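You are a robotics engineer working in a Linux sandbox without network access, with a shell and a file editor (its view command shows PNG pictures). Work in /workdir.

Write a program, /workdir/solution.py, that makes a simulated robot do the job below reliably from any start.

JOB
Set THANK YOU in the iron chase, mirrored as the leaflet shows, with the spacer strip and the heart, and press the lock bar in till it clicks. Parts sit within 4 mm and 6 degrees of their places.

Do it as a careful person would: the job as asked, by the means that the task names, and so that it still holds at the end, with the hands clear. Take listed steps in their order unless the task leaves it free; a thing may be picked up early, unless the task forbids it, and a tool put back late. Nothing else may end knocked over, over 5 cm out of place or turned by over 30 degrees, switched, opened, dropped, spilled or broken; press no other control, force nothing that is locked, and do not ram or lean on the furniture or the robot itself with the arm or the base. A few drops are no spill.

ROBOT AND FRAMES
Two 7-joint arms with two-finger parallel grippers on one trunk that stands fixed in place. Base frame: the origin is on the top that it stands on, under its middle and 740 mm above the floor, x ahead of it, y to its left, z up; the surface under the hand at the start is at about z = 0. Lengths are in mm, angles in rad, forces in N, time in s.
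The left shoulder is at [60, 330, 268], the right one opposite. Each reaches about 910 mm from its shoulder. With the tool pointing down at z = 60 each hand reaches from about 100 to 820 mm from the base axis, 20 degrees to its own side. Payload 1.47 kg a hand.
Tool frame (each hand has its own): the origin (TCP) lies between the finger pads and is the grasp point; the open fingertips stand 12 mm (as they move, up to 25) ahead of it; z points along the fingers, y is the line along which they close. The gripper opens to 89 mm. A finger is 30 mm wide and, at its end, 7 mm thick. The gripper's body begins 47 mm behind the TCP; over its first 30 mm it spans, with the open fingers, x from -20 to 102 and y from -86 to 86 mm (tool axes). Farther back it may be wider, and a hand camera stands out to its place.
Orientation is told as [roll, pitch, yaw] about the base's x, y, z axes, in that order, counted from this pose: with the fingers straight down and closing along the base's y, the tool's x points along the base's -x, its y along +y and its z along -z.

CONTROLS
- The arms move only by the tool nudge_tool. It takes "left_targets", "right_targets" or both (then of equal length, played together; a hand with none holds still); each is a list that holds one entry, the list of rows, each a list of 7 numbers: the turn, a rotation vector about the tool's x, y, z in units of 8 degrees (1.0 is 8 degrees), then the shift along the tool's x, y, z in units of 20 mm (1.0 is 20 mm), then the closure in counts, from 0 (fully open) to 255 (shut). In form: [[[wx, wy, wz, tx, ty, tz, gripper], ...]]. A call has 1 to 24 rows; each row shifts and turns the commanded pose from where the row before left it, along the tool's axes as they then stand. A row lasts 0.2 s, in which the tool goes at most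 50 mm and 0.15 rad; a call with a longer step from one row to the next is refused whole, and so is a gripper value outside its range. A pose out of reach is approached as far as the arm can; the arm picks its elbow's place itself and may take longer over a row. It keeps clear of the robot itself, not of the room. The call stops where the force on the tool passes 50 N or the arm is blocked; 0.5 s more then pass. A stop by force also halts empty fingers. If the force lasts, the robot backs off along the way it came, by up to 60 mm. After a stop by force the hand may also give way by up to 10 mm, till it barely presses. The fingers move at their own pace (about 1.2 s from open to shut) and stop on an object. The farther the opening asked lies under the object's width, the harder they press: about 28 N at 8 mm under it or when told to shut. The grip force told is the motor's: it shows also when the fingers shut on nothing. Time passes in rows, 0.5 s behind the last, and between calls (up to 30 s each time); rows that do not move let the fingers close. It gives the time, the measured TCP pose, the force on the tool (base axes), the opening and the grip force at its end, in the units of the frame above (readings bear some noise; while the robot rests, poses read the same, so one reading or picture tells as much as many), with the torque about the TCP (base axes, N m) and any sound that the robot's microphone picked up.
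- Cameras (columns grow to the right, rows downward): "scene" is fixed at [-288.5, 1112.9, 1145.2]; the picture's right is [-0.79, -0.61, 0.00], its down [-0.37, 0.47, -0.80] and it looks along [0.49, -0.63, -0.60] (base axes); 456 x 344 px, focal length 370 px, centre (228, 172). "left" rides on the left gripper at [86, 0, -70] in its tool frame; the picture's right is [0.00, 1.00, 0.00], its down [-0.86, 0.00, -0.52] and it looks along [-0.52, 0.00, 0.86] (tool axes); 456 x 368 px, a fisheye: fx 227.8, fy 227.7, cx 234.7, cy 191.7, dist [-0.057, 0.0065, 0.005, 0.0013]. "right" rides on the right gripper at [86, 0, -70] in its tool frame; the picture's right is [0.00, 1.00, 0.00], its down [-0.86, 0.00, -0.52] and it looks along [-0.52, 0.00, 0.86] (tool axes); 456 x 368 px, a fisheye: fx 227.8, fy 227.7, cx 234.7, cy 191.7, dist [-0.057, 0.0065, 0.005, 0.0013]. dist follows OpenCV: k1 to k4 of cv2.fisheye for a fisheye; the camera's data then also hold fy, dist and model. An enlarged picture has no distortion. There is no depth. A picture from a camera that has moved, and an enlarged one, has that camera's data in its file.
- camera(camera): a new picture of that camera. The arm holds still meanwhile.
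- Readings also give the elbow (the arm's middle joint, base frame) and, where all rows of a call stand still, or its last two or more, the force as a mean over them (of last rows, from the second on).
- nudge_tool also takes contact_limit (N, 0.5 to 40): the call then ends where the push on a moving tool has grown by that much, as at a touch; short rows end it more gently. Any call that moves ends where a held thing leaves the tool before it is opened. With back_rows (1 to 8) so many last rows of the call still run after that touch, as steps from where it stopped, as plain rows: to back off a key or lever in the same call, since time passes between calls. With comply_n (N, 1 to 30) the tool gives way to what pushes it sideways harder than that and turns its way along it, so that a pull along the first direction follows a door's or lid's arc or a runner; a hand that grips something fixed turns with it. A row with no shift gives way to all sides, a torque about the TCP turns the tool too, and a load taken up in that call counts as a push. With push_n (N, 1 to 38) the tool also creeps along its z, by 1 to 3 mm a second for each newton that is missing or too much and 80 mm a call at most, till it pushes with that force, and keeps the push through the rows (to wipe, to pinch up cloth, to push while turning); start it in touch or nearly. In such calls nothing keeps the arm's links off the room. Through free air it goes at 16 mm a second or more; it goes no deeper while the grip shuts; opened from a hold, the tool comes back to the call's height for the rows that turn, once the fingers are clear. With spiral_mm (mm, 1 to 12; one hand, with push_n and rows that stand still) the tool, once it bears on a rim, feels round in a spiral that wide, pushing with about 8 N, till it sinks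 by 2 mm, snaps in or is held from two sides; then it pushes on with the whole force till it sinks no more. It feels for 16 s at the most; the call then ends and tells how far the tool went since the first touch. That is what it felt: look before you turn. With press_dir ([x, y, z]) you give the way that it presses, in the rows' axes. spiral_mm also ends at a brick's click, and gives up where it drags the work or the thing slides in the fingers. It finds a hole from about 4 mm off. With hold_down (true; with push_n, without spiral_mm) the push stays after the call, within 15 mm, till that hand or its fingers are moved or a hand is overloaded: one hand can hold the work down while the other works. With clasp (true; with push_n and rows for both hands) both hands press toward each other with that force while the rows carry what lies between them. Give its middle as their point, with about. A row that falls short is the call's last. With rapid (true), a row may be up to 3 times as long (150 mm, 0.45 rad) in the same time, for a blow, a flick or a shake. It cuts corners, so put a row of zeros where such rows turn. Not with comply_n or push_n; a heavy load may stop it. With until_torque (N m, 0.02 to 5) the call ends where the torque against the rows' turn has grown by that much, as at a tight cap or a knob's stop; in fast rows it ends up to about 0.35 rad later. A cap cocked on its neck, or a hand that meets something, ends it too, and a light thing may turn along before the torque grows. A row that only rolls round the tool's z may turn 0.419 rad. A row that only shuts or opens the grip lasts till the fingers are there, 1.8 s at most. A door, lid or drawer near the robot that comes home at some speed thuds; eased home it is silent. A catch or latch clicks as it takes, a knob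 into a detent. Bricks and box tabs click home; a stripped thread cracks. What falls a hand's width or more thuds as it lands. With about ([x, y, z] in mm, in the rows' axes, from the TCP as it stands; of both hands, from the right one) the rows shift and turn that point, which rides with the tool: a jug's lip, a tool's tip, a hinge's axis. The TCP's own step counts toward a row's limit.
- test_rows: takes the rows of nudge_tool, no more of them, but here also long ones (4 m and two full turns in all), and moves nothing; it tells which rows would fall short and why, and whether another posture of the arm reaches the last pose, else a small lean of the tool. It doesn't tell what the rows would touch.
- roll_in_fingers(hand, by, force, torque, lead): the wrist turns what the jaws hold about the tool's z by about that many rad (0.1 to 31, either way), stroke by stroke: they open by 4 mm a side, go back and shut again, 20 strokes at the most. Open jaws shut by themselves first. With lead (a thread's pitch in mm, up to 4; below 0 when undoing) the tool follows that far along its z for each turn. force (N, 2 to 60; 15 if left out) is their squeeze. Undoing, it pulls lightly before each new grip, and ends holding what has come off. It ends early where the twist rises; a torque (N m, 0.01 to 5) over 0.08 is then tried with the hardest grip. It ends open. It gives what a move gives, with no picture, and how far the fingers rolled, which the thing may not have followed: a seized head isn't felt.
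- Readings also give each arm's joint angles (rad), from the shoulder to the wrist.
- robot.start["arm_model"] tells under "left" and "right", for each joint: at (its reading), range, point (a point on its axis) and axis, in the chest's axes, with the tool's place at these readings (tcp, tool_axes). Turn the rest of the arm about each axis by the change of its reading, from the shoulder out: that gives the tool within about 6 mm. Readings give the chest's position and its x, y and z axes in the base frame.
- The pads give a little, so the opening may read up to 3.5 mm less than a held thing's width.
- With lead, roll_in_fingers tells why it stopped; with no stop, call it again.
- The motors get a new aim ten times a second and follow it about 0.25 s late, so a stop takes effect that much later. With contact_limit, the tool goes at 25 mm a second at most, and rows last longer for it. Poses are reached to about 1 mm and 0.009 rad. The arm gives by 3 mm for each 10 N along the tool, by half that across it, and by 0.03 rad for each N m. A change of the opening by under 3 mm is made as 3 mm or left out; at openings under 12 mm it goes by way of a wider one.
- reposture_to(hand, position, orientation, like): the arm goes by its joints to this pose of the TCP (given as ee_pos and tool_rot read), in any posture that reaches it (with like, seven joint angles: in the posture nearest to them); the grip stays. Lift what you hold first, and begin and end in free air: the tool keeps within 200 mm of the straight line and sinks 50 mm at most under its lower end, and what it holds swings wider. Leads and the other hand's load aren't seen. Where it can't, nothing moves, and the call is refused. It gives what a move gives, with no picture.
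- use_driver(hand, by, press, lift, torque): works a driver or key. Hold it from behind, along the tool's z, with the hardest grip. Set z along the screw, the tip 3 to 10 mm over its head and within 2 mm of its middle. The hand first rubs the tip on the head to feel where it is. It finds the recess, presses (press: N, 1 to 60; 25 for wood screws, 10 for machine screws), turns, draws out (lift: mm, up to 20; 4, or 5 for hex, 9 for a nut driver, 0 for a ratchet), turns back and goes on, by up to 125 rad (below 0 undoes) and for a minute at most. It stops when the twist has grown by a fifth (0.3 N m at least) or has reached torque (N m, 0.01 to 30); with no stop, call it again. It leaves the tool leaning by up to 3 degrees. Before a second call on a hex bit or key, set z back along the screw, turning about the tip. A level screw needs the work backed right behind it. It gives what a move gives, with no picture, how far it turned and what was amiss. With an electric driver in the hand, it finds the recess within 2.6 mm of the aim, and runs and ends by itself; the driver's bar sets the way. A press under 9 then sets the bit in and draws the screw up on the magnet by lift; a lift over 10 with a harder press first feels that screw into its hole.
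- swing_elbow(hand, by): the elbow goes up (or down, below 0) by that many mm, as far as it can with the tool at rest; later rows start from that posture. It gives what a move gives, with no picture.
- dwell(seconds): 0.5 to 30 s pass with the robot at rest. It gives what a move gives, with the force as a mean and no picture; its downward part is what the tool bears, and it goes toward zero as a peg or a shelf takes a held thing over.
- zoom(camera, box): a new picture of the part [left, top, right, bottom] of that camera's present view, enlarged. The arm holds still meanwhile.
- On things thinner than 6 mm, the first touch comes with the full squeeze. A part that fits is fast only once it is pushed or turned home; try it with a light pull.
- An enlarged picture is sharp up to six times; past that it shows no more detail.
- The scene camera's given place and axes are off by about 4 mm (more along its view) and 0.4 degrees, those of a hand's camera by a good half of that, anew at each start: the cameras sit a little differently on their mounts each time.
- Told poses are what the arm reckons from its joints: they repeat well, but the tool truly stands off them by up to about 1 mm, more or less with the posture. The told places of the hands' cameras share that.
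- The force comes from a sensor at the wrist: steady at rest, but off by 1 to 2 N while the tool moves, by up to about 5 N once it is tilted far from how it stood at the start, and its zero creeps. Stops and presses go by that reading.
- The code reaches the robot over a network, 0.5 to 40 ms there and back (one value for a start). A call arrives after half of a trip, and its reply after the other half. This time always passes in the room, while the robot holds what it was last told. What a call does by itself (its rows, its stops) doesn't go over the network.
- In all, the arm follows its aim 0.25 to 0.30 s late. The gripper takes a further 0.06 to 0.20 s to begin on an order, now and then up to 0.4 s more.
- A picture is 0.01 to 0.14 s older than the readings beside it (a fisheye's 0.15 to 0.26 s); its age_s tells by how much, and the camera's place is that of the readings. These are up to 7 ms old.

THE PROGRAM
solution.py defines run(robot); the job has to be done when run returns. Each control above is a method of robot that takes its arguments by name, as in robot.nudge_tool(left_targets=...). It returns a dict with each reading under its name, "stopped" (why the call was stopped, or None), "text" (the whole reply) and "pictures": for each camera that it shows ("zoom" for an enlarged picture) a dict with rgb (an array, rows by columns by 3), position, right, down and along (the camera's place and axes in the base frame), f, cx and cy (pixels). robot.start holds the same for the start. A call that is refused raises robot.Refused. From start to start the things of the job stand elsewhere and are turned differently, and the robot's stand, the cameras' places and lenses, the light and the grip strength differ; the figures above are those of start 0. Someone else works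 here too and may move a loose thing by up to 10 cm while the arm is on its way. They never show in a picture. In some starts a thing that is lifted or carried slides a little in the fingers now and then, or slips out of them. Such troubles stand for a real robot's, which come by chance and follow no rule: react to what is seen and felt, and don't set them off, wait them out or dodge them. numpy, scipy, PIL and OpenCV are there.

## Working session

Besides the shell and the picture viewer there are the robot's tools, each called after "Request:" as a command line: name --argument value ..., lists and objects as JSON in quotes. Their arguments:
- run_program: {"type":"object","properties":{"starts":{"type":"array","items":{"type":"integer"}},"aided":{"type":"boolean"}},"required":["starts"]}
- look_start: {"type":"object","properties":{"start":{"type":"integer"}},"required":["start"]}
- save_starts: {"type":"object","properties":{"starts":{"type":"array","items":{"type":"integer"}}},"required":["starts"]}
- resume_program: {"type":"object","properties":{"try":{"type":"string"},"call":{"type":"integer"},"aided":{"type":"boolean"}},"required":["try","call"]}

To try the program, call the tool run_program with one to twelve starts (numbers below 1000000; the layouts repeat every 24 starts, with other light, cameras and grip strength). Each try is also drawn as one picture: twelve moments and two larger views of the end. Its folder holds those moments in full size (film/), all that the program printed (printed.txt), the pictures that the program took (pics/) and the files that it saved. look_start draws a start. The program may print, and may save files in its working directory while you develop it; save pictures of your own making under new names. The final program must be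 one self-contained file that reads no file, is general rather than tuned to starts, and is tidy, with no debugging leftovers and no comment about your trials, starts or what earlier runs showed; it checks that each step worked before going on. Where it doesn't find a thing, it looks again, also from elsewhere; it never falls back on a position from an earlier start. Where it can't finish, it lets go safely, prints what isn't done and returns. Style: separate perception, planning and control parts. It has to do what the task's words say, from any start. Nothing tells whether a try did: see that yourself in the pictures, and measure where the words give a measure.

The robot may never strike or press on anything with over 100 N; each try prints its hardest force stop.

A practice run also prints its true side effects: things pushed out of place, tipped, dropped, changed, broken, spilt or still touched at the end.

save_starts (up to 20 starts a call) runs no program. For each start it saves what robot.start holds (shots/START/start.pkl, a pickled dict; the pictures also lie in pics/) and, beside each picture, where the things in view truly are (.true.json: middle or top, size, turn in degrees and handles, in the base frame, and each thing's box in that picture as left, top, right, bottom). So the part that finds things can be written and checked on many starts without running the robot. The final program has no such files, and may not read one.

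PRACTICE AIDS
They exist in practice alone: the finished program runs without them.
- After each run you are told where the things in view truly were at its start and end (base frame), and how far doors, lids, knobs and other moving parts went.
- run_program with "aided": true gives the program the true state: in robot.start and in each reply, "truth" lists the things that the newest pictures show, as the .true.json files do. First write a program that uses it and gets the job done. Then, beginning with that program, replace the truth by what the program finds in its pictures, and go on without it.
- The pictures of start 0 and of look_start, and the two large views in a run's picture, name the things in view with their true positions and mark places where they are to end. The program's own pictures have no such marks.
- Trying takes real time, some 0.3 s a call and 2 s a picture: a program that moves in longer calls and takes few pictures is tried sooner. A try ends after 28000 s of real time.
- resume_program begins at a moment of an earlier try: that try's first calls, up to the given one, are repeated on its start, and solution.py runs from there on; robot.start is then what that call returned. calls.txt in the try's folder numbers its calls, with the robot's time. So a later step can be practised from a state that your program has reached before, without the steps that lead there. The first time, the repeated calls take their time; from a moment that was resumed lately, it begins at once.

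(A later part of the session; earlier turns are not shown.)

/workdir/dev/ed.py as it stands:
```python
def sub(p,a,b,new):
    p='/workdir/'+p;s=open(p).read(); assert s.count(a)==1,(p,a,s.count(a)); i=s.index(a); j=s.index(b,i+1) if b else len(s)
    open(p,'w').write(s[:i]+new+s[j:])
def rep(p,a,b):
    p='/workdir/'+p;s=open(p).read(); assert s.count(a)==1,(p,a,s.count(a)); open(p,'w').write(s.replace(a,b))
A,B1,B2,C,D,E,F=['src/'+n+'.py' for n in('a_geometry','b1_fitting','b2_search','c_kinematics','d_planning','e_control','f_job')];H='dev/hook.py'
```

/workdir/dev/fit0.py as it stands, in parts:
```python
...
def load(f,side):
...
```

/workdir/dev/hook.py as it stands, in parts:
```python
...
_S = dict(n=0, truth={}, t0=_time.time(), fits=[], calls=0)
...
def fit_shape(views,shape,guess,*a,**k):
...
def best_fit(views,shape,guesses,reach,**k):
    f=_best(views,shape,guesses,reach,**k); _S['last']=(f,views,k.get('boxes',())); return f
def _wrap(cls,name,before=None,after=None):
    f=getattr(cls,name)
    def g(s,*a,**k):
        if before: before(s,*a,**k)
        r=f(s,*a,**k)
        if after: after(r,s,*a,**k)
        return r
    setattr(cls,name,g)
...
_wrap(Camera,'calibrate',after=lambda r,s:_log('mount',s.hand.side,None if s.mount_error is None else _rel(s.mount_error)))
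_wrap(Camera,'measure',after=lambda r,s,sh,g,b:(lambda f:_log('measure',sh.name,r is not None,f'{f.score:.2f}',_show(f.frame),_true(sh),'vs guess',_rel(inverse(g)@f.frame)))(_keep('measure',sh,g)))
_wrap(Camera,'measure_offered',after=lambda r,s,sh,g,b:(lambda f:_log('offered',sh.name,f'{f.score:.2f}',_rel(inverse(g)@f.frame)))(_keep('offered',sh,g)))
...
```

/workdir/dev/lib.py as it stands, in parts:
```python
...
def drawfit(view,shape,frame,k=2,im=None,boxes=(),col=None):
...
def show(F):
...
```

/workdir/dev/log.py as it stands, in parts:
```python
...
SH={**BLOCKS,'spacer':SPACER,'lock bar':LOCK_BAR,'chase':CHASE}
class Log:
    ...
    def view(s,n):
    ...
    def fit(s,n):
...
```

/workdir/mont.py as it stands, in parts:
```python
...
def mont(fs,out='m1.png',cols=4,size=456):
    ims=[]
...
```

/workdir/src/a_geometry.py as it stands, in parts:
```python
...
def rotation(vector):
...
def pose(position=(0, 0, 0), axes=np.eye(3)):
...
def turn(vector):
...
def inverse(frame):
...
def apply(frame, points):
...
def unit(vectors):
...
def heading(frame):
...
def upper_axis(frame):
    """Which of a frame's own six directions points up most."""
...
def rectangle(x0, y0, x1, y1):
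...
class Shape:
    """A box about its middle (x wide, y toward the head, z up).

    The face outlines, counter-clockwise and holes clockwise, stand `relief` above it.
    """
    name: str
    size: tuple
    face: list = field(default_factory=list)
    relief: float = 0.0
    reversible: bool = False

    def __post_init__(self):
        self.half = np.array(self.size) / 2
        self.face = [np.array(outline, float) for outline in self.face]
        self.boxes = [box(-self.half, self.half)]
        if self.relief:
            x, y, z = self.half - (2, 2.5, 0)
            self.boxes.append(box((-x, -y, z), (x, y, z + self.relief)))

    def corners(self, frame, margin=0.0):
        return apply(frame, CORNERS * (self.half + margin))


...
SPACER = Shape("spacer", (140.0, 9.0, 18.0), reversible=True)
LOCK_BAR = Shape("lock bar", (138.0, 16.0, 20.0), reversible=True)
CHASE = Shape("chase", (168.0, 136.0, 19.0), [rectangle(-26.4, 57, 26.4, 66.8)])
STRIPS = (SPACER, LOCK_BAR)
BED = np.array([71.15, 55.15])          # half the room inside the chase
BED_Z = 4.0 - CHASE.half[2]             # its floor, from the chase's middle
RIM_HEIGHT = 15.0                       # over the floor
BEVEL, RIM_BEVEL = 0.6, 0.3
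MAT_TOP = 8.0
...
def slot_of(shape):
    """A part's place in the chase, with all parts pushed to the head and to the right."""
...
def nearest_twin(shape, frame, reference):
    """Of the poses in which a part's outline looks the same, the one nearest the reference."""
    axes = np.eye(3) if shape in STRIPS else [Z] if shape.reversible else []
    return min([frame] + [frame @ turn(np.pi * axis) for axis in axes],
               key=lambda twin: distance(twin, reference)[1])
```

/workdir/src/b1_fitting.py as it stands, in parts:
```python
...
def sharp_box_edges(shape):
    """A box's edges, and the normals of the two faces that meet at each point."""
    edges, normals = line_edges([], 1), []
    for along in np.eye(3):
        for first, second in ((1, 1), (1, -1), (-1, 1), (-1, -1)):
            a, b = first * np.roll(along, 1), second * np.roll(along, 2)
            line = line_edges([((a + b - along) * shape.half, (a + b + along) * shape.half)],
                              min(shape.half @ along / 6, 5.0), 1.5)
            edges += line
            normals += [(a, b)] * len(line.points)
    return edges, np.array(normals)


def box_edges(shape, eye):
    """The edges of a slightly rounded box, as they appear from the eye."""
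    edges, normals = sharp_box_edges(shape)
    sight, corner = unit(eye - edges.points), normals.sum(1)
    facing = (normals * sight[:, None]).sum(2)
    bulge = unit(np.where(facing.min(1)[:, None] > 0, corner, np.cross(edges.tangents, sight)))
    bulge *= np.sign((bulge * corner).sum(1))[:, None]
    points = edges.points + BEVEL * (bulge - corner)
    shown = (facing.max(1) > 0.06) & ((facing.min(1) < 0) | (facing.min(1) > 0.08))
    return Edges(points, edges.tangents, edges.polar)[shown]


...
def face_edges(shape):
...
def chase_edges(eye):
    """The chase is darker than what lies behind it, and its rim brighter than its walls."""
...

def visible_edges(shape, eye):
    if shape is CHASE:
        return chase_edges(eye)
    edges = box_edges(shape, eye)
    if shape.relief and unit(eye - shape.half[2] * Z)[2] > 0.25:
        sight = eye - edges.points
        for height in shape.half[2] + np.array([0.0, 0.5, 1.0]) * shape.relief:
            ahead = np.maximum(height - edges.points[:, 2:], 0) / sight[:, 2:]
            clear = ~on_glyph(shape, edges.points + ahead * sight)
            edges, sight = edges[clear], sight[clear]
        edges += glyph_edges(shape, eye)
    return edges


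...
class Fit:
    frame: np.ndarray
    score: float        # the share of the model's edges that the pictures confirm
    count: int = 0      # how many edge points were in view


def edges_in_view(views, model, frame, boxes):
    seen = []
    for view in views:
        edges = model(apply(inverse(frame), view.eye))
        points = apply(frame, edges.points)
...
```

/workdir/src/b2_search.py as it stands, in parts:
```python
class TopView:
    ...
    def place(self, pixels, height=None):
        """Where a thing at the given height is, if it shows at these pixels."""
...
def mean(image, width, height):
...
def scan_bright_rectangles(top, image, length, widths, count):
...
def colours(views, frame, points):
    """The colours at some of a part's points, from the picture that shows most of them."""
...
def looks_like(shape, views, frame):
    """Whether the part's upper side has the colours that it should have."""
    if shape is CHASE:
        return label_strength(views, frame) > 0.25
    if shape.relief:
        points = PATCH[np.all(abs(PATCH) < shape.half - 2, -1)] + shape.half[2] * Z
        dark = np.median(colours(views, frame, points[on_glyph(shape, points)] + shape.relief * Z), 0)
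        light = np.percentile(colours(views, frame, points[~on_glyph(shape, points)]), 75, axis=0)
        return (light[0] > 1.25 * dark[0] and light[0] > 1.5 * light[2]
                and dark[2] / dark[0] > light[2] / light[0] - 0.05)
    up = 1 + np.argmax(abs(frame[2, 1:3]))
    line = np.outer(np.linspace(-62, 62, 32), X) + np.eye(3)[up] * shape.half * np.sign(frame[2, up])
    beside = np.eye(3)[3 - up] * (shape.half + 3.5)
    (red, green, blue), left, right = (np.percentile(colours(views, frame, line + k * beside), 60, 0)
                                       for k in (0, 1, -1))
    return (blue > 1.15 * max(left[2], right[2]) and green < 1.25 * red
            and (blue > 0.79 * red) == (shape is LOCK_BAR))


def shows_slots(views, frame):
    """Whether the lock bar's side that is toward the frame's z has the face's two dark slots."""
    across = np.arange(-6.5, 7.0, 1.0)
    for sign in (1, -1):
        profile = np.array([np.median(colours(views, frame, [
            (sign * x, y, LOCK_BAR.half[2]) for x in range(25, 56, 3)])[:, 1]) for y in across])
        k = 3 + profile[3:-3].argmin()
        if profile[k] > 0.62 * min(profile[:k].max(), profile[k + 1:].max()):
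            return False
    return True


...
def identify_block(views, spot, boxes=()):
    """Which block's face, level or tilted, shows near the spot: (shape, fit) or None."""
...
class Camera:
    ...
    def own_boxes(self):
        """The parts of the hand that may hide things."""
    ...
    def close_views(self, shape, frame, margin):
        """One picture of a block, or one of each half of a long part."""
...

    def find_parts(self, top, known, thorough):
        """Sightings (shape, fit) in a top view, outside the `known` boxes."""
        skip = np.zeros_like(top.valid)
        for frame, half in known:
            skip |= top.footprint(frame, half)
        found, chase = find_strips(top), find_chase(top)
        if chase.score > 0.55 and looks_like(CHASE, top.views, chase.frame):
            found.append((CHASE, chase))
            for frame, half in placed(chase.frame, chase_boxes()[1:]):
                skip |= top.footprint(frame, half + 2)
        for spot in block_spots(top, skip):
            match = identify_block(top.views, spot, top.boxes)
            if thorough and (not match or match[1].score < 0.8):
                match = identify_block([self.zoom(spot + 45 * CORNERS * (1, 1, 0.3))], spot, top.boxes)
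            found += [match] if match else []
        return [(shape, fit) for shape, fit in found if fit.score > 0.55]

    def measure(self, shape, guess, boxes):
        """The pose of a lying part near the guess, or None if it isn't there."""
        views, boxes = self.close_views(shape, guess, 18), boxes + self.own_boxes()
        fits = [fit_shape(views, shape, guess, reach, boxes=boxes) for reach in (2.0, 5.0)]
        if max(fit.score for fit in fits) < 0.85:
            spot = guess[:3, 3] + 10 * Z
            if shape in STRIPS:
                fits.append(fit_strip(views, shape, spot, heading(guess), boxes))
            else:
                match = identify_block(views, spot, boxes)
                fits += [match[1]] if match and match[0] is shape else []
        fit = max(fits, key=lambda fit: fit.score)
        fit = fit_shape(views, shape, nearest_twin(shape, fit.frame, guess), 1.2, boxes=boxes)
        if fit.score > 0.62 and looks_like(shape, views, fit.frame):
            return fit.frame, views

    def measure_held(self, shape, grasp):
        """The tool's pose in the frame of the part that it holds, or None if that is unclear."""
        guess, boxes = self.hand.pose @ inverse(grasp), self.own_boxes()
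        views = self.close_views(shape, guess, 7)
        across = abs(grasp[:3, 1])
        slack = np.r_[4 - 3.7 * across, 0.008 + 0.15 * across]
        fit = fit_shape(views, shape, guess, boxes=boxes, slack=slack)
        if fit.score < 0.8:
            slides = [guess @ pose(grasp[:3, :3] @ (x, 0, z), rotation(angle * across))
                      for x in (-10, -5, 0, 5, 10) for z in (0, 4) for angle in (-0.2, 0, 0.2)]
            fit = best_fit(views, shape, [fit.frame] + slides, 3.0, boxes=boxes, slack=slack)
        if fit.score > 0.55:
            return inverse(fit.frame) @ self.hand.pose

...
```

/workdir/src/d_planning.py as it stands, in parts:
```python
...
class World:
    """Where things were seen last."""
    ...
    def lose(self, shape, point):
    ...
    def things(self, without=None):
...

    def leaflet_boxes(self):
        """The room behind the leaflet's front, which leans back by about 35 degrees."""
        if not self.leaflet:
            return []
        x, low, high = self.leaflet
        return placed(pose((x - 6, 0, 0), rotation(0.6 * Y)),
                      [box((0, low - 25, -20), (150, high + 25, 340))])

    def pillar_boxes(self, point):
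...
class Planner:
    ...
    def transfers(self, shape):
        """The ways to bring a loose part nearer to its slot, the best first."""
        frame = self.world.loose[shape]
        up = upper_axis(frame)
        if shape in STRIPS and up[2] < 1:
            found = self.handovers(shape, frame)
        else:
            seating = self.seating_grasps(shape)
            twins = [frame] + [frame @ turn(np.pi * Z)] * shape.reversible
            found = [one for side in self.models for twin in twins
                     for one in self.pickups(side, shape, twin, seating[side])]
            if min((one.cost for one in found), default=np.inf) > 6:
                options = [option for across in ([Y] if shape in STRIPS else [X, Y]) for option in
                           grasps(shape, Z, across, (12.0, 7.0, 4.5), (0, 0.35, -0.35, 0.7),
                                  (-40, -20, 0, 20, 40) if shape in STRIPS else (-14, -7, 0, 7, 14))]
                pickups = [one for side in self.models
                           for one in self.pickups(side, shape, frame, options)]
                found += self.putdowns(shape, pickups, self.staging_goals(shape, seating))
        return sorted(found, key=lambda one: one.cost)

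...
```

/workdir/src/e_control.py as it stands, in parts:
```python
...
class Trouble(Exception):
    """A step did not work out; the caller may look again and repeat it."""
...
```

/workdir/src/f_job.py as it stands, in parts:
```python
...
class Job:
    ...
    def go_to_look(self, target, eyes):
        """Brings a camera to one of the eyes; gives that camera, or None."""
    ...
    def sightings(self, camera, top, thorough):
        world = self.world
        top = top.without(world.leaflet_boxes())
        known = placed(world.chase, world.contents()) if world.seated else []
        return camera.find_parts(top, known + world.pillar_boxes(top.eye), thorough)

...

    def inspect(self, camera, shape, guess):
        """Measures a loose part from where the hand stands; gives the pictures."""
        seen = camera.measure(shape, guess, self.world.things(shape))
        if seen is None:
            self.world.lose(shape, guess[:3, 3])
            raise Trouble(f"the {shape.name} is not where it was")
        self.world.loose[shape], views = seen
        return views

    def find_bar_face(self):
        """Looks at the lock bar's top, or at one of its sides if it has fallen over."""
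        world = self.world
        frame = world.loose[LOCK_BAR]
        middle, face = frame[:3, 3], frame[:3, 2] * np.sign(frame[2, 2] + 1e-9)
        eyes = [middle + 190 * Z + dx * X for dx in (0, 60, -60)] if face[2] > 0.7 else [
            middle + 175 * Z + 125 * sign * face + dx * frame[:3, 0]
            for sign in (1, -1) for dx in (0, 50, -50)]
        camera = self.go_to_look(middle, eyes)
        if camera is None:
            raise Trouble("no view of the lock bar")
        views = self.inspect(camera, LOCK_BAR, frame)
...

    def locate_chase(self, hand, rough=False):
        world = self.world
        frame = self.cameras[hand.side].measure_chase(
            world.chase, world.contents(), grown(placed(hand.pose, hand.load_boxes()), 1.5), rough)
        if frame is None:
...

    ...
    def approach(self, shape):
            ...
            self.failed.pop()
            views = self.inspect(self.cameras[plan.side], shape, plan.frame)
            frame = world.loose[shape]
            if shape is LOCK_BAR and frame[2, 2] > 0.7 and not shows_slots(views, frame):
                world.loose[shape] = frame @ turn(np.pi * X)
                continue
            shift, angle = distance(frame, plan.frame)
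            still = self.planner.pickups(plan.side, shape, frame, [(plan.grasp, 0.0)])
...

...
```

```bash
cd /workdir/dev && python3 - <<'E'
from ed import *
rep(A,'''    The face outlines, counter-clockwise and holes clockwise, stand `relief` above it.
    """''','''    The face outlines, counter-clockwise and holes clockwise, stand `relief` above it.
    A `reversible` part looks the same when it is turned end for end.
    """''')
rep(A,'''    reversible: bool = False

''','''    reversible: bool = False
    bevel: float = 0.6

''')
rep(A,'''LOCK_BAR = Shape("lock bar", (138.0, 16.0, 20.0), reversible=True)''','''LOCK_BAR = Shape("lock bar", (138.0, 16.0, 20.0),
                 [rectangle(20, -2, 60, 2), rectangle(-60, -2, -20, 2)], reversible=True, bevel=2.0)''')
rep(A,'BEVEL, RIM_BEVEL = 0.6, 0.3','RIM_BEVEL = 0.3')
rep(B1,'''    bulge *= np.sign((bulge * corner).sum(1))[:, None]
    points = edges.points + BEVEL * (bulge - corner)
''','''    bulge *= np.sign((bulge * corner).sum(1))[:, None]
    if shape in STRIPS:     # bare metal mirrors the table well before it curves out of sight
        bulge = unit(bulge + SHINE * corner)
    points = edges.points + shape.bevel * (bulge - corner)
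''')
rep(B1,'''    edges = box_edges(shape, eye)
    if shape.relief and unit(eye - shape.half[2] * Z)[2] > 0.25:
''','''    edges, face_shows = box_edges(shape, eye), unit(eye - shape.half[2] * Z)[2] > 0.25
    if face_shows and not shape.relief:
        edges += face_edges(shape)
    elif face_shows:
''')
rep(B1,"min(shape.half @ along / 6, 5.0), 1.5)","min(shape.half @ along / 6, 5.0), 1 + shape.bevel)")
E
grep -n "spacer" ../runs/01[345]*/printed.txt | grep "measure\|held" | cut -c1-170
cat > t9.py <<'E'
import lib
from log import *
L=Log('015');M=Log('013')
cases=[(L,336,pose((379,0,18))),(L,397,pose((377,0,18))),(L,402,pose((379,0,18))),(L,580,pose((379,0,18))),(L,327,None),(L,316,None),(L,311,None),(L,303,None),(L,299,None),(L,291,L.fit(299)[3])]
def run(shape,cases):
  for bevel in ((1.2,2.0,2.5) if shape is LOCK_BAR else (0.3,0.6,1,1.5)):
    for shine in (0,1,2,9):
        lib.SHINE=shine; shape.bevel=bevel; out=[];sc=[]
        for l,n,g in cases:
            e=l.fit(n); vs=[l.view(k) for k in e[1]]; g=e[3] if g is None else g
            f=max((fit_shape(vs,shape,x,2.5,boxes=e[6],slack=(5,4,4,.03,.03,.03)) for x in (g,g@turn(np.pi*X))),key=lambda f:f.count*(f.score-.5))
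            out.append(f'{f.score:.2f}/{f.frame[2,3]:.1f}');sc.append(f.score)
        print(bevel,shine,f'{np.mean(sc):.3f}',*out)
run(LOCK_BAR,cases)
run(SPACER,[(l,e[1][0],None) for l in (M,L) for e in l.fits if e[2]=='spacer'][:8])
E
python3 t9.py
```

```text
../runs/013_start0/printed.txt:64:#146 234s measure spacer False 0.61 (205.3,306.6,22.5 y157.8 T11.9) true(207,305,17.0 y158 T7) vs guess [-1.92 -0.10 5.03 r[-7.1  2.3  0
../runs/013_start0/printed.txt:68:#159 252s measure spacer True 0.99 (206.7,305.3,16.4 y157.8 T6.7) true(207,305,17.0 y158 T7) vs guess [2.18 -0.10 -2.59 r[-2.8 -4.   0. 
../runs/013_start0/printed.txt:70:#167 264s held spacer 0.81 [-0.53 0.25 -3.62 r[-0.2 13.1 -0.7]] w8.8
../runs/013_start0/printed.txt:75:#178 274s held spacer 0.77 [-0.72 0.20 0.54 r[-0.3  0.2  0.2]] w8.8
../runs/013_start0/printed.txt:81:#196 297s measure spacer False 0.60 (311.1,146.9,18.1 y-89.7 T2.3) true(299,149,17.0 y-90 T90) vs guess [1.89 5.96 -2.77 r[1.7 1.2 0.2]]
../runs/014_start0/printed.txt:3:#159 252s measure spacer True 0.99 (206.5,305.1,15.6 y157.7 T6.4) true(207,305,17.0 y158 T7) vs guess [2.93 0.42 -3.20 r[-2.5 -3.9 -0.1]]
../runs/014_start0/printed.txt:5:#167 263s held spacer 0.84 [-0.74 0.38 -2.58 r[-0.1 12.9 -0.8]] w8.8
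../runs/015_start0/printed.txt:3:#159 251s measure spacer True 0.99 (206.4,305.2,16.3 y157.8 T6.5) true(207,305,17.0 y158 T7) vs guess [2.62 -0.25 -2.80 r[-2.4 -4.3 -0. ]
../runs/015_start0/printed.txt:5:#167 263s held spacer 0.78 [-0.27 0.45 -2.95 r[-0.3 11.8 -1.1]] w8.8
../runs/015_start0/printed.txt:12:#190 296s measure spacer True 0.81 (305.7,151.0,21.2 y-90.8 T1.5) true(304,150,21.0 y-90 T0) vs guess [-0.54 3.64 1.02 r[ 1.1 -1.  -0.8]
1.2 0 0.818 0.79/12.7 0.71/15.6 0.86/11.9 0.86/12.0 0.88/62.4 0.78/189.6 0.81/194.5 0.91/15.5 0.80/16.0 0.77/15.6
1.2 1 0.839 0.84/13.1 0.80/14.5 0.84/13.2 0.90/12.5 0.90/62.9 0.82/190.4 0.83/194.9 0.88/16.3 0.80/16.0 0.78/15.7
1.2 2 0.841 0.85/13.3 0.84/14.7 0.86/13.6 0.88/13.1 0.90/63.1 0.83/190.8 0.82/195.2 0.86/16.9 0.80/16.1 0.78/15.7
1.2 9 0.836 0.85/14.2 0.87/15.1 0.87/14.4 0.84/14.6 0.90/63.4 0.83/191.2 0.80/195.7 0.82/17.8 0.80/16.1 0.78/15.7
2.0 0 0.802 0.78/13.9 0.72/16.1 0.79/13.9 0.79/13.9 0.88/62.8 0.79/190.4 0.79/194.9 0.92/16.2 0.78/16.3 0.79/16.0
2.0 1 0.839 0.83/14.4 0.85/15.2 0.84/14.5 0.88/13.6 0.88/63.6 0.82/191.4 0.83/195.7 0.87/17.7 0.78/16.4 0.80/16.2
2.0 2 0.835 0.86/15.1 0.88/16.1 0.86/15.4 0.83/15.5 0.87/63.9 0.82/191.8 0.82/196.3 0.82/18.7 0.78/16.5 0.80/16.2
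2.0 9 0.831 0.87/17.4 0.92/17.3 0.87/17.9 0.85/16.8 0.87/64.5 0.79/192.0 0.80/197.0 0.76/20.3 0.78/16.6 0.80/16.3
2.5 0 0.807 0.81/13.5 0.73/16.3 0.81/13.8 0.80/14.1 0.88/63.1 0.79/190.8 0.78/195.2 0.91/16.7 0.78/16.6 0.79/16.4
2.5 1 0.836 0.84/14.9 0.87/16.1 0.85/15.3 0.88/14.6 0.87/63.8 0.81/191.9 0.81/196.3 0.86/18.6 0.78/16.8 0.80/16.5
2.5 2 0.829 0.85/16.8 0.90/17.0 0.86/17.5 0.88/15.8 0.83/63.9 0.80/192.3 0.81/196.9 0.79/19.7 0.78/16.9 0.80/16.6
2.5 9 0.808 0.85/18.3 0.92/18.1 0.85/18.6 0.86/18.6 0.83/65.0 0.77/192.5 0.80/197.9 0.62/19.1 0.78/17.0 0.80/16.8
0.3 0 0.838 0.52/21.8 0.99/16.2 0.96/52.5 0.95/56.4 0.57/18.3 0.99/16.3 0.91/51.5 0.82/21.0
0.3 1 0.836 0.52/21.8 0.99/16.3 0.95/52.6 0.94/56.4 0.57/18.3 0.99/16.5 0.91/51.7 0.82/21.0
0.3 2 0.835 0.52/21.8 0.99/16.5 0.95/52.6 0.93/56.4 0.57/18.3 0.99/16.5 0.90/51.8 0.82/21.0
0.3 9 0.830 0.52/22.0 0.99/16.5 0.94/52.7 0.92/56.5 0.57/18.3 0.99/16.6 0.90/51.9 0.82/21.0
0.6 0 0.839 0.52/22.4 0.99/16.3 0.96/52.8 0.95/56.7 0.58/18.3 0.99/16.5 0.92/51.9 0.81/21.2
0.6 1 0.833 0.52/22.7 0.99/16.5 0.95/53.1 0.93/56.8 0.58/18.3 0.99/16.6 0.90/52.2 0.81/21.2
0.6 2 0.826 0.51/22.8 0.99/16.6 0.94/53.2 0.91/56.9 0.58/18.3 0.99/16.7 0.89/52.3 0.81/21.2
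0.6 9 0.820 0.52/22.9 0.99/16.8 0.92/53.4 0.89/57.1 0.58/18.3 0.99/16.9 0.88/52.5 0.81/21.2
1 0 0.837 0.51/23.4 0.99/16.4 0.98/53.4 0.96/57.1 0.53/19.2 0.99/16.4 0.93/52.4 0.80/21.5
1 1 0.826 0.51/23.8 0.99/16.7 0.93/53.7 0.91/57.3 0.58/18.3 0.99/16.7 0.89/52.8 0.80/21.5
1 2 0.810 0.50/23.9 0.99/17.0 0.91/54.0 0.84/57.5 0.58/18.3 0.99/17.0 0.87/53.0 0.80/21.5
1 9 0.789 0.49/23.8 0.99/17.3 0.86/54.8 0.79/57.9 0.58/18.3 0.99/17.3 0.83/53.7 0.79/21.6
1.5 0 0.831 0.50/24.6 0.99/16.6 0.98/53.9 0.97/57.6 0.51/18.4 0.99/16.7 0.92/53.0 0.77/21.8
1.5 1 0.802 0.49/24.7 0.99/17.1 0.92/54.5 0.84/57.9 0.54/19.3 0.99/17.2 0.88/53.6 0.76/21.8
1.5 2 0.812 0.46/24.3 0.99/17.4 0.87/54.9 0.79/58.2 0.80/18.5 0.99/17.4 0.84/53.9 0.75/21.9
1.5 9 0.772 0.43/23.4 0.99/17.8 0.74/54.6 0.69/57.8 0.83/18.5 0.99/17.8 0.75/53.7 0.76/21.9
```

```bash
cd /workdir/dev && grep -h "held" ../runs/013_start0/printed.txt | awk '{print $4,$NF}' | tr '\n' ' '; cat > t9.py <<'E'
import lib
from log import *
L=Log('015')
cases=[(L,303,None),(L,299,None),(L,291,L.fit(299)[3]),(L,311,None),(L,316,None),(L,327,None),(L,402,pose((379,0,18)))]
for h in (20,20.7,21.4):
  for shine in (0,1,3,9):
        shape=Shape("lock bar",(138.,16.,h),LOCK_BAR.face,reversible=True,bevel=2.0); lib.STRIPS=(shape,)
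        lib.SHINE=shine; out=[];sc=[]
        for l,n,g in cases:
            e=l.fit(n); vs=[l.view(k) for k in e[1]]; g=e[3] if g is None else g
            f=max((fit_shape(vs,shape,x,2.5,boxes=e[6],slack=(5,4,4,.03,.03,.03)) for x in (g,g@turn(np.pi*X))),key=lambda f:f.count*(f.score-.5))
            out.append(f'{f.score:.2f}/{f.frame[2,3]:.1f}');sc.append(f.score)
        print(h,shine,f'{np.mean(sc):.3f}',*out)
E
python3 t9.py
```

```text
T w42.0 H w42.0 A w42.0 N w42.0 K w42.0 spacer w8.8 spacer w8.8 20 0 0.821 0.91/16.3 0.77/16.3 0.79/16.0 0.80/194.9 0.80/190.4 0.89/62.8 0.79/13.9
20 1 0.832 0.87/17.9 0.79/16.4 0.79/16.1 0.82/195.7 0.80/191.4 0.90/63.5 0.85/14.5
20 3 0.819 0.80/19.2 0.79/16.5 0.80/16.3 0.82/196.5 0.79/191.9 0.86/63.8 0.87/16.2
20 9 0.803 0.74/19.9 0.79/16.6 0.80/16.3 0.80/197.0 0.79/192.0 0.82/63.9 0.87/17.8
20.7 0 0.859 0.87/13.4 0.88/16.7 0.89/16.3 0.88/192.9 0.81/190.1 0.89/62.5 0.79/13.6
20.7 1 0.881 0.91/15.1 0.88/16.7 0.89/16.4 0.91/193.7 0.82/190.8 0.91/63.3 0.85/14.4
20.7 3 0.871 0.91/16.4 0.88/16.8 0.90/16.5 0.83/194.5 0.79/191.4 0.92/63.9 0.87/16.1
20.7 9 0.867 0.90/17.1 0.89/16.8 0.90/16.5 0.84/194.9 0.77/191.4 0.90/64.1 0.87/17.5
21.4 0 0.856 0.73/10.4 0.91/16.1 0.93/15.9 0.89/190.9 0.80/189.5 0.91/62.3 0.82/12.4
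21.4 1 0.871 0.79/11.4 0.92/16.3 0.93/16.0 0.89/191.7 0.78/191.1 0.95/63.1 0.84/14.1
21.4 3 0.876 0.84/12.8 0.91/16.4 0.93/16.1 0.88/192.5 0.78/192.0 0.93/63.4 0.86/15.7
21.4 9 0.873 0.86/14.1 0.92/16.4 0.93/16.2 0.89/192.9 0.76/192.3 0.89/63.4 0.87/17.2
```

```bash
cd /workdir/dev && python3 - <<'E'
from ed import *
rep(A,'(138.0, 16.0, 20.0)','(138.0, 16.0, 21.0)')
rep(B1,'''    if shape in STRIPS:     # bare metal mirrors the table well before it curves out of sight
        bulge = unit(bulge + SHINE * corner)
''','''    if shape is LOCK_BAR:       # its steel mirrors the table well before it curves out of sight
        bulge = unit(corner)
''')
rep(B1,'''    count: int = 0      # how many edge points were in view

''','''    count: int = 0      # how many edge points were in view

    @property
    def evidence(self):
        return self.count * (self.score - 0.5)

''')
sub(B2,'def shows_slots','PATCH = ','''def supports(mat, frame):
    """The lines on which a strip with about this middle and heading may rest: (height, pitch)."""
    steps = np.arange(-70, 71, 5)
    points = apply(inverse(mat[0]) @ frame, np.outer(steps, X))
    on_mat = steps[(abs(points[:, :2]) < mat[1][:2]).all(1)]
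    if len(on_mat) < 2:
        return [(0.0, 0.0)]
    lines = [(MAT_TOP, 0.0)] * bool(abs(on_mat).min() < 15)
    if len(on_mat) < 18:
        slope = MAT_TOP / (70 + abs(on_mat).min())
        lines.append((70 * slope, -slope * np.sign(on_mat.mean())))
    return lines


def fit_strip(views, shape, guess, mat, boxes=()):
    """The best fit for the spacer or the lock bar, lying on any of its long sides near the guess.

    It may rest on the mat, on the table, on both, or where the guess does.
    """
    def fit(frame, reach=4.0):
        up = abs(upper_axis(frame))
        return fit_shape(views, shape, frame, reach, boxes=boxes,
                         slack=np.r_[10 - 9.7 * up, 0.005 + (0.1 - 0.02) * up + 0.02 * (1 - X)])

    def lying(frame):
        level, height = rotation(heading(frame) * Z), 2 * shape.half @ abs(upper_axis(frame))
        sight = frame[:3, 3] + height / 2 * Z - views[0].eye
        grounds = [(frame[2, 3] - height / 2, -np.arcsin(frame[2, 0]))] * own_ground
        for (ground, pitch), roll in product(grounds + supports(mat, frame), range(rolls)):
            height = shape.size[2 - roll % 2]
            top = views[0].eye + sight * (ground + height - views[0].eye[2]) / sight[2]
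            yield pose(top - height / 2 * Z, level) @ turn(pitch * Y) @ turn(roll * np.pi / 2 * X)

    def best(fits):
        return max(fits, key=lambda one: one.evidence)

    rolls, own_ground = 4 if shape.face else 2, True
    first = best(fit(frame) for frame in lying(guess))
    moved = best(fit(first.frame @ pose(x * X)) for x in range(-48, 49, 8))
    own_ground = False
    return best([moved] + [fit(frame, 2.5) for frame in lying(moved.frame)])


def find_strips(top, mat):
    """Fits for whatever might be the spacer or the lock bar: a list of (shape, fit)."""
    found = []
    for value, at, angle in scan_bright_rectangles(top, top.tones[..., 2], 139, (8, 12, 16, 20), 4):
        for shape in STRIPS:
            flat = pose(top.place(at) - shape.half[1] * Z, rotation(angle * Z)) @ turn(np.pi / 2 * X)
            if value > 0.3 and looks_like(shape, top.views, flat):
                fit = fit_strip(top.views, shape, flat, mat, top.boxes)
                if fit.count > 40 and looks_like(shape, top.views, fit.frame):
                    found.append((shape, fit))
    return found


''')
E
cat t3.py | head -50
```

```text
exec(open('dev/lib.py').read())
from scipy.optimize import least_squares
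ME0=pose([-1.06,.93,-4.93],rotation([-.0027,.0052,-.0044]))
print([os.path.basename(f) for f in glob.glob('runs/007_start0/*')])
data=[]
for f in sorted(glob.glob('runs/0[01][09]_start*/log.pkl')):
    L,T=pickle.load(open(f,'rb'))
    for st in L:
        if 'fingers' in st: data.append((View(st['fingers']),st['tool'],st['opening']))
print(np.mean([inverse(t)@v.frame for v,t,o in data],0).round(3))
def model(w,p):
    tip,a,b,c,d,e=p
    half=[((-b,w,tip-24),(-b,w,tip-4)),((-b+3,w,tip-a),(b-3,w,tip-a)),((c-1.5,w+3,tip-e),(c-1.5,w+d-1,tip-e)),((c,w+d,tip-4),(c,w+d,tip-15))]
    E=line_edges([(q,p_) for p_,q in half],1.0,polar=True)+line_edges(np.array(half)*(1,-1,1),1.0,polar=True)
    return E
p=np.array([11.5,.7,14.3,15,7,0.])
for it in range(4):
    ims=[];fits=[];obs=[]
    for v,tool,o in data:
        E=model(o/2,p)
        f=fit_edges([v],lambda eye:E,tool,[6,5,4,3,2,1.5,1,.7,.6,.5],slack=(8,8,8,.01,.01,.01))
        me=inverse(v.frame)@tool@inverse(f.frame)@v.frame
        fits.append(np.r_[me[:3,3],np.degrees(rotation_vector(me[:3,:3])),f.score])
        ims.append(draw(v,E,f.frame))
        ac,off,con=find_edges(v,E,f.frame,4);obs.append((v,f.frame,o,v.project(apply(f.frame,E.points))+ac*off[:,None],ac,con>.5,E))
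    fits=np.array(fits);print(fits.mean(0),fits.std(0))
    def res(x):
        r=[]
        q=np.r_[11.5,x[:5]]
        for i,(v,F,o,u,ac,ok,E0) in enumerate(obs):
            E=model(o/2,q)
            if len(E.points)!=len(u): E=E0
            d=x[5+6*i:11+6*i];G=F@pose(d[:3],rotation(d[3:]/100))
            r.append((((v.project(apply(G,E.points))-u)*ac).sum(1))*ok)
            me=inverse(v.frame)@data[i][1]@inverse(G)@v.frame
            r.append(np.r_[me[:3,3]/[1.5,1.5,3],rotation_vector(me[:3,:3])/.004])
        return np.hstack(r)
    break
mont(ims[:8],cols=4,size=456)
print(fits)
```

```bash
cd /workdir/dev && python3 - <<'E'
from ed import *
sub(B2,'def supports(mat','def find_strips','''def fit_strip(views, shape, guess, supports, boxes=()):
    """The best fit for the spacer or the lock bar, lying on any of its long sides near the guess.

    `supports` gives the planes on which a strip may rest at a pose; if it fits on none of them,
    it is taken to lean on something.
    """
    def lying(frame):
        top = frame[:3, 3] + shape.half @ abs(upper_axis(frame)) * Z
        for plane, roll in product(supports(frame), range(4 if shape.face else 2)):
            height, (eye, at) = shape.size[2 - roll % 2], apply(inverse(plane), [views[0].eye, top])
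            middle = eye + (at - eye) * (height - eye[2]) / (at[2] - eye[2]) - height / 2 * Z
            yield (plane @ pose(middle, rotation(heading(inverse(plane) @ frame) * Z))
                   @ turn(roll * np.pi / 2 * X))

    def best(frames, reach):
        ups = [(frame, abs(upper_axis(frame))) for frame in frames]
        return max((fit_shape(views, shape, frame, reach, boxes=boxes,
                              slack=np.r_[10 - 9.7 * up, 0.005 + 0.1 * up + 0.005 * (1 - X)])
                    for frame, up in ups), key=lambda fit: fit.evidence)

    fit = best(lying(guess), 4.5)
    fit = best([fit.frame @ pose(x * X) for x in range(-48, 49, 8)], 4.0)
    fit = best(lying(fit.frame), 2.5)
    leaning = best_fit(views, shape, [fit.frame @ turn(pitch * Y) for pitch in (0, 0.2, -0.2)], 5.0,
                       boxes=boxes) if fit.score < 0.7 else fit
    return leaning if leaning.score > fit.score + 0.15 else fit


''')
rep(B2,'def find_strips(top, mat):','def find_strips(top, supports):')
rep(B2,'flat, mat, top.boxes','flat, supports, top.boxes')
rep(B2,'def find_parts(self, top, known, thorough):','def find_parts(self, top, known, supports, thorough):')
rep(B2,'find_strips(top), find_chase','find_strips(top, supports), find_chase')
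sub(B2,'    def measure(self, shape, guess, boxes):','    def measure_held','''    def measure(self, shape, guess, supports, boxes):
        """The pose of a lying part near the guess, or None if it isn't there."""
        views, boxes = self.close_views(shape, guess, 18), boxes + self.own_boxes()
        if shape in STRIPS:
            fit = fit_strip(views, shape, guess, supports, boxes)
            flipped = fit.frame @ turn(np.pi * X)
            if not any(face_shows(shape, apply(inverse(frame), views[0].eye))
                       for frame in (fit.frame, flipped)) and flipped[:3, 2] @ guess[:3, 2] > 0:
                fit.frame = flipped
        else:
            fits = [fit_shape(views, shape, guess, reach, boxes=boxes) for reach in (2.0, 5.0)]
            if max(fit.score for fit in fits) < 0.85:
                match = identify_block(views, guess[:3, 3] + 10 * Z, boxes)
                fits += [match[1]] if match and match[0] is shape else []
            fit = fit_shape(views, shape, max(fits, key=lambda fit: fit.score).frame, 1.2, boxes=boxes)
        if fit.score > 0.62 and looks_like(shape, views, fit.frame):
            return nearest_twin(shape, fit.frame, guess)

''')
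rep(B1,'''def visible_edges(shape, eye):
    if shape is CHASE:
        return chase_edges(eye)
    edges, face_shows = box_edges(shape, eye), unit(eye - shape.half[2] * Z)[2] > 0.25
    if face_shows and not shape.relief:
        edges += face_edges(shape)
    elif face_shows:
''','''def face_shows(shape, eye):
    return bool(shape.face) and unit(eye - shape.half[2] * Z)[2] > 0.25


def visible_edges(shape, eye):
    if shape is CHASE:
        return chase_edges(eye)
    edges = box_edges(shape, eye)
    if face_shows(shape, eye) and not shape.relief:
        edges += face_edges(shape)
    elif face_shows(shape, eye):
''')
rep(A,'''    axes = np.eye(3) if shape in STRIPS else [Z] if shape.reversible else []
''','''    axes = np.eye(3) if not shape.face else [Z] if shape.reversible else []
''')
rep(A,'''"""Of the poses in which a part's outline looks the same, the one nearest the reference."""''','''"""Of the poses in which a part looks the same, the one nearest the reference."""''')
rep(D,'''    def leaflet_boxes(self):''','''    def supports(self, frame):
        """The planes on which a strip with about this middle and heading may rest."""
        if self.chase is not None and all(abs(inverse(self.chase) @ frame)[:2, 3] < BED):
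            return [self.chase @ pose(BED_Z * Z)]
        steps, level = np.arange(-70, 71, 5), pose(frame[:3, 3] * (1, 1, 0), rotation(heading(frame) * Z))
        middle, half = self.mat
        points = apply(inverse(middle) @ level, np.outer(steps, X))
        on_mat = steps[(abs(points[:, :2]) < half[:2]).all(1)]
        if len(on_mat) < 2:
            return [level]
        slope = MAT_TOP / (70 + abs(on_mat).min())
        tipped = level @ pose(70 * slope * Z, rotation(-slope * np.sign(on_mat.mean()) * Y))
        return [pose(MAT_TOP * Z)] * int(abs(on_mat).min() < 15) + [tipped] * (len(on_mat) < 18)

    def leaflet_boxes(self):''')
rep(F,'known + world.pillar_boxes(top.eye), thorough)','known + world.pillar_boxes(top.eye), world.supports, thorough)')
sub(F,'    def inspect(self','    def locate_chase','''    def inspect(self, camera, shape, guess):
        """Measures a loose part from where the hand stands."""
        frame = camera.measure(shape, guess, self.world.supports, self.world.things(shape))
        if frame is None:
            self.world.lose(shape, guess[:3, 3])
            raise Trouble(f"the {shape.name} is not where it was")
        self.world.loose[shape] = frame

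    def find_bar_face(self):
        """If the lock bar lies on a side, looks at one of the two sides that may be its face."""
        frame = self.world.loose[LOCK_BAR]
        middle, (along, _, face) = frame[:3, 3], frame[:3, :3].T
        if abs(face[2]) < 0.7:
            camera = self.go_to_look(middle, [middle + 175 * Z + 125 * sign * face + shift * along
                                              for sign in (1, -1) for shift in (0, 50, -50)])
            if camera is None:
                raise Trouble("no view of the lock bar")
            self.inspect(camera, LOCK_BAR, frame)

''')
rep(F,'''            views = self.inspect(self.cameras[plan.side], shape, plan.frame)
            frame = world.loose[shape]
            if shape is LOCK_BAR and frame[2, 2] > 0.7 and not shows_slots(views, frame):
                world.loose[shape] = frame @ turn(np.pi * X)
                continue
''','''            self.inspect(self.cameras[plan.side], shape, plan.frame)
            frame = world.loose[shape]
''')
rep(H,"_wrap(Camera,'measure',after=lambda r,s,sh,g,b:","_wrap(Camera,'measure',after=lambda r,s,sh,g,su,b:")
rep(H,"def _wrap(cls","_strip=fit_strip\ndef fit_strip(views,shape,guess,su,boxes=()):\n    f=_strip(views,shape,guess,su,boxes); _S['last']=(f,views,boxes); return f\ndef _wrap(cls")
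E
cat > t9.py <<'E'
from log import *
L=Log('015');M=Log('013')
st=pickle.load(open(L.dir+'/states.pkl','rb'))[0]
w=World([]);w.mat=st['mat'];w.chase=st['chase']
for l in (L,M):
  for e in l.fits:
    if e[0]=='measure' and e[2] in('spacer','lock bar'):
        vs=[l.view(k) for k in e[1]];t=time.time()
        f=fit_strip(vs,SH[e[2]],e[5],w.supports,e[6])
        print(e[1][0],e[2],f'{f.score:.2f}',f.count,show(f.frame),f.frame[:3,2].round(1),looks_like(SH[e[2]],vs,f.frame),f'{time.time()-t:.1f}s')
E
python3 t9.py; cat t8.py | head -40
```

```text
158 spacer 0.89 113 (206.4,305.0,16.6 y158.0 T6.0) [-0.1  0.   1. ] True 0.4s
189 spacer 0.71 88 (306.3,150.8,20.2 y-89.9 T0.2) [-0. -0.  1.] True 0.4s
290 lock bar 0.93 200 (399.6,415.3,16.2 y89.8 T90.0) [ 1. -0. -0.] True 0.5s
298 lock bar 0.91 202 (398.7,414.5,16.3 y89.7 T90.1) [ 1. -0. -0.] True 0.6s
302 lock bar 0.89 113 (400.0,415.7,16.2 y89.6 T90.0) [-1.  0.  0.] True 0.5s
335 lock bar 0.87 194 (378.5,0.7,18.5 y-0.1 T0.1) [-0. -0.  1.] False 0.5s
345 lock bar 0.89 167 (376.9,-0.1,18.4 y179.9 T0.1) [-0. -0.  1.] False 0.5s
396 lock bar 0.91 160 (376.6,0.2,18.3 y0.1 T0.2) [-0. -0.  1.] True 0.5s
401 lock bar 0.86 195 (379.3,0.8,18.4 y-0.1 T0.1) [-0.  0.  1.] False 0.5s
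454 lock bar 0.86 163 (375.3,0.1,18.3 y0.2 T0.1) [-0. -0.  1.] True 0.5s
459 lock bar 0.86 197 (379.8,0.5,18.4 y-0.0 T0.1) [-0.  0.  1.] False 0.5s
514 lock bar 0.87 160 (376.3,0.6,18.4 y0.3 T0.1) [-0. -0.  1.] False 0.5s
524 lock bar 0.82 188 (376.8,-0.2,18.5 y0.1 T0.1) [0. 0. 1.] False 0.5s
574 lock bar 0.89 160 (376.5,0.6,18.3 y0.2 T0.3) [-0. -0.  1.] True 0.5s
579 lock bar 0.87 195 (379.3,0.6,18.4 y-0.1 T0.0) [-0.  0.  1.] False 0.6s
145 spacer 0.92 113 (206.7,304.7,16.6 y158.0 T6.0) [-0.1  0.   1. ] True 0.4s
158 spacer 0.87 113 (206.6,305.1,16.6 y158.0 T6.1) [-0.1  0.   1. ] True 0.4s
195 spacer 0.84 56 (311.7,149.9,20.1 y-89.8 T0.2) [-0. -0.  1.] False 0.4s
exec(open('dev/plan.py').read().split("def one")[0])
w,P=world_of(0)
for M in ([390,0,220],[450,0,220],[330,0,220],[390,0,300]):
  for side,m in P.models.items():
    sign=np.sign(m.base[1])
    for c in (1,-1):
        down=unit(np.array([0,-sign,-1.]));T=pose(np.array(M)+32*c*X,np.c_[c*X,np.cross(down,c*X),down])
        q,cost=m.postures([T@pose(-150*Z)],[T]);j,mg=m.solve(T[None],m.seeds(T[None],0));j2,mg2=m.solve((T@pose(-150*Z))[None],j)
        print(M,side,c,cost,j[0],mg,j2[0],mg2)
print(m.middle,m.half_range)
```

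```bash
cd /workdir/dev && cat > t9.py <<'E'
from log import *
L=Log('015');M=Log('013')
st=pickle.load(open(L.dir+'/states.pkl','rb'))[0]
w=World([]);w.mat=st['mat'];ims=[]
for l,n in ((L,189),(M,195),(L,158)):
    e=l.fit(n); w.chase=e[5]@inverse(slot_of(SPACER)) if n>160 else None
    vs=[l.view(k) for k in e[1]];t=time.time()
    f=fit_strip(vs,SH[e[2]],e[5],w.supports,e[6])
    print(e[1][0],e[2],f'{f.score:.2f}',f.count,show(f.frame),f.frame[:3,2].round(1),looks_like(SH[e[2]],vs,f.frame),f'{time.time()-t:.1f}s')
    ims+=[drawfit(v,SPACER,f.frame,boxes=e[6]) for v in vs]
mont(ims,'/workdir/m1.png',3,520)
E
python3 t9.py
```

```text
189 spacer 0.74 89 (306.1,150.6,20.3 y-90.0 T0.2) [-0. -0.  1.] True 0.4s
195 spacer 0.87 35 (319.6,80.3,13.9 y-90.7 T97.7) [-1.   0.  -0.1] False 0.4s
158 spacer 0.89 113 (206.4,305.0,16.6 y158.0 T6.0) [-0.1  0.   1. ] True 0.4s
```

View /workdir/m1.png

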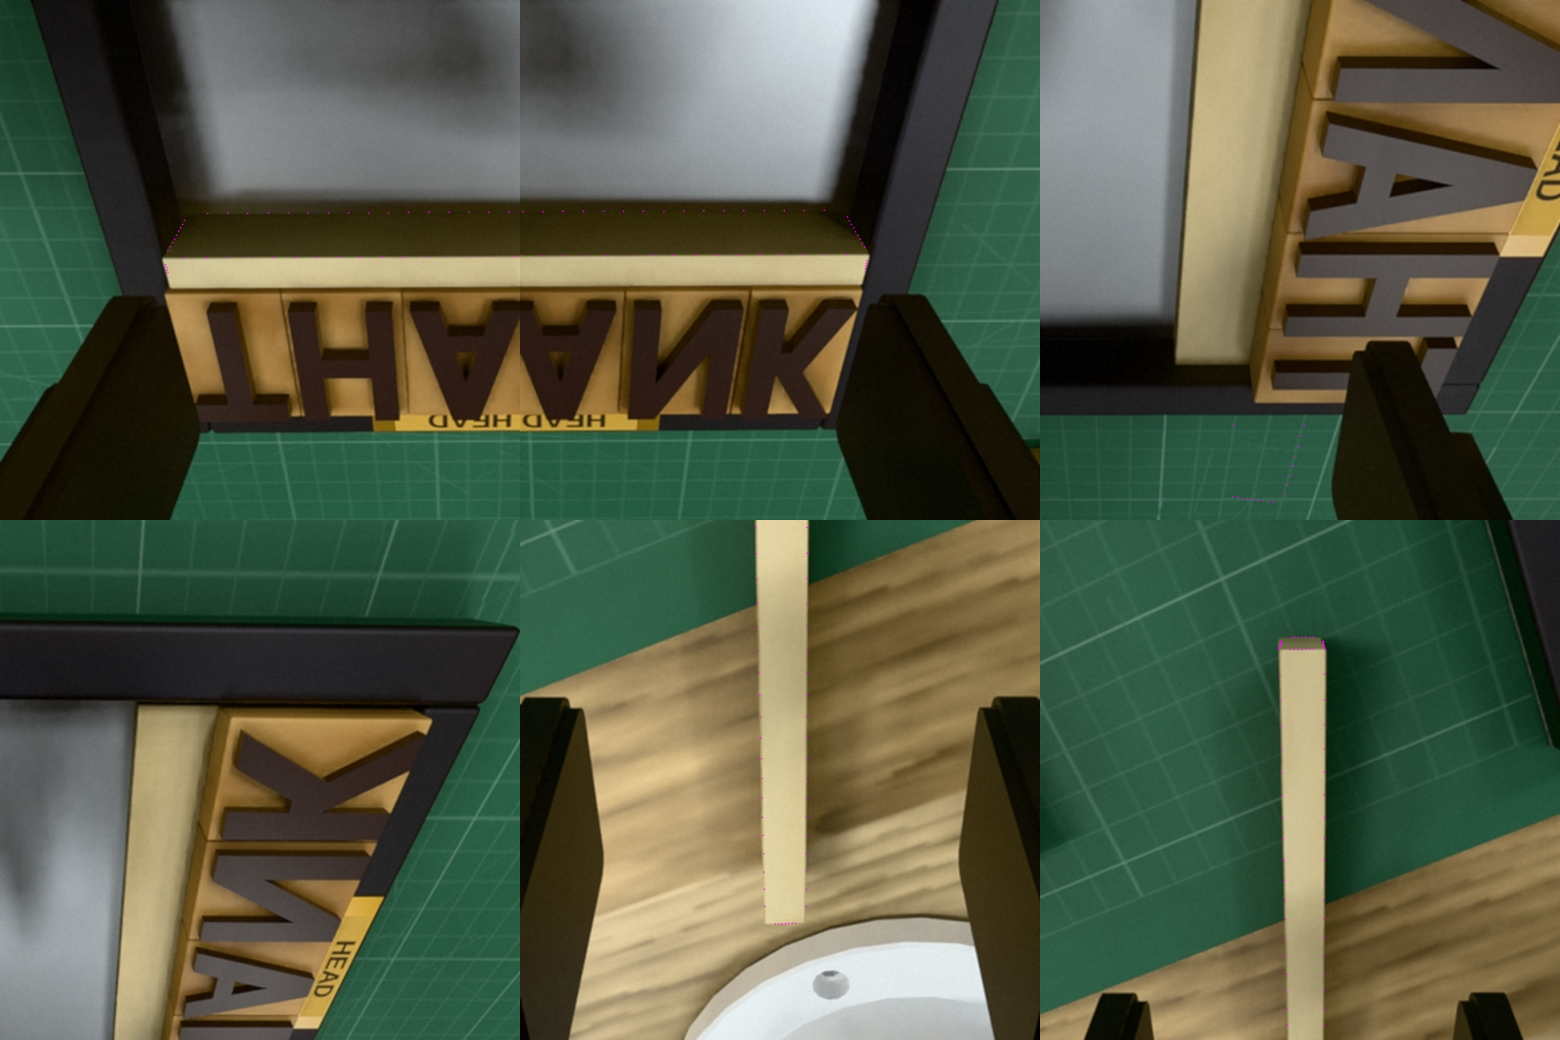

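```bash
cd /workdir/dev && python3 - <<'E'
from ed import *
sub(B2,'    up = 1 + np.argmax(abs(frame[2, 1:3]))','def fit_strip','''    up = upper_axis(frame)
    line, across = np.outer(np.linspace(-62, 62, 32), X) + up * shape.half, np.cross(up, X)
    red, green, blue = np.percentile(colours(views, frame, np.vstack(
        [line + k * across * shape.half for k in (-0.55, 0.55)])), 60, 0)
    for sign in (1, -1):
        beside = np.percentile(colours(views, frame, line + sign * across * (shape.half + 3.5)), 60, 0)
        on_steel = shape is SPACER and beside.max() < 1.25 * beside.min()
        if blue < 1.15 * beside[2] and not on_steel:
            return False
    return green < 1.25 * red and (blue > 0.79 * red) == (shape is LOCK_BAR)


''')
rep(B2,'''    fit = best(lying(guess), 4.5)
''','''    across = np.cross(upper_axis(guess), X)
    fit = best([frame for k in (0, -7, 7) for frame in lying(guess @ pose(k * across))], 4.0)
''')
E
python3 t9.py; ls t*.py; head -30 t4.py t7.py
```

```text
189 spacer 0.74 89 (306.1,150.6,20.3 y-90.0 T0.2) [-0. -0.  1.] True 0.5s
195 spacer 0.71 66 (301.3,148.5,16.3 y-89.3 T90.3) [-1. -0. -0.] True 0.5s
158 spacer 0.89 113 (206.4,305.0,16.6 y158.0 T6.0) [-0.1  0.   1. ] True 0.6s
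t1.py
t2.py
t3.py
t4.py
t5.py
t6.py
t7.py
t8.py
t9.py
==> t4.py <==
import os;os.environ['OMP_NUM_THREADS']='1';os.environ['OPENBLAS_NUM_THREADS']='1'
exec(open('dev/lib.py').read());cv2.setNumThreads(1)
D=survey_logs()
def one(s):
  t0=time.time();T=D[s][1]
  tops=[TopView(vs,(10,vs[0].eye[1]-270),(620,vs[0].eye[1]+270)) for vs in D[s][0]]
  mat=find_mat(tops);lf=find_leaflet(tops,mat)
  out={};sp=[];tt=np.zeros(3)
  for top in tops:
    if lf: top.valid&=~((top.place(np.stack(np.meshgrid(*[np.arange(n) for n in top.valid.shape[::-1]]),-1),0.)[...,0]>lf[0]-3)&(abs(top.grid[...,1]-(lf[1]+lf[2])/2)<(lf[2]-lf[1])/2+40))
    t1=time.time();c=find_chase(top);r=[(CHASE,c)] if looks_like(CHASE,top.views,c.frame) and c.score>.3 else [];t2=time.time()
    skip=top.footprint(c.frame,CHASE.half) if r else np.zeros_like(top.valid)
    r+=find_strips(top);t3=time.time()
    for v,p in block_spots(top,skip):
        m=identify_block(top.views,p);sp.append((v,p,m))
        if m: r.append(m)
    tt+=[t2-t1,t3-t2,time.time()-t3]
    for sh,f in r: out.setdefault(sh.name,[]).append(f)
  line=[]
  for n,sh in SHAPES.items():
    G=truepose(T[n],sh);o=[]
    for f in sorted(out.get(n,[]),key=lambda f:-f.score):
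        if f.score<0.3: continue
        d=np.linalg.norm((f.frame-G)[:2,3]);a=np.degrees(wrap((heading(f.frame)-heading(G))*(1+sh.reversible))/(1+sh.reversible))
        ok=d<9 and abs(a)<8
        if n in('spacer','lock bar') and (abs(f.frame[2,2])<.7)!=(T[n]['tilt']>45): o.append('roll')
        o.append(f"{f.score*100:.0f}"+('' if ok else f'!({d:.0f},{a:.0f})'))
    if n in BLOCKS and not o: o.append('MISS%s'%str(min((round(np.linalg.norm((p-G[:3,3])[:2])),round(v,2)) for v,p,m in sp)))
    line.append(n[:2]+':'+' '.join(o))
  return f'--- {s} {np.round(lf)} {tt.round(1)} spots {len(sp)} {sum(m is None for v,p,m in sp)}\n'+'|'.join(line)

==> t7.py <==
exec(open('dev/lib.py').read())
fs=sorted(glob.glob('runs/005_start0/pics/*zoom.png'));ims=[]
G=pose([399,413,16],rotation(np.radians(89)*Z))@turn(np.pi/2*X)
for f in fs:
    d=json.load(open(f[:-4]+'.json'));d['rgb']=cv2.imread(f)[...,::-1].copy();v=View(d)
    if v.shows(v.project(G[:3,3][None]),60)[0] and v.pixels_per_mm(G[:3,3])>1.5: ims.append(f)
mont(ims[:4],cols=4,size=456);print(ims)
```

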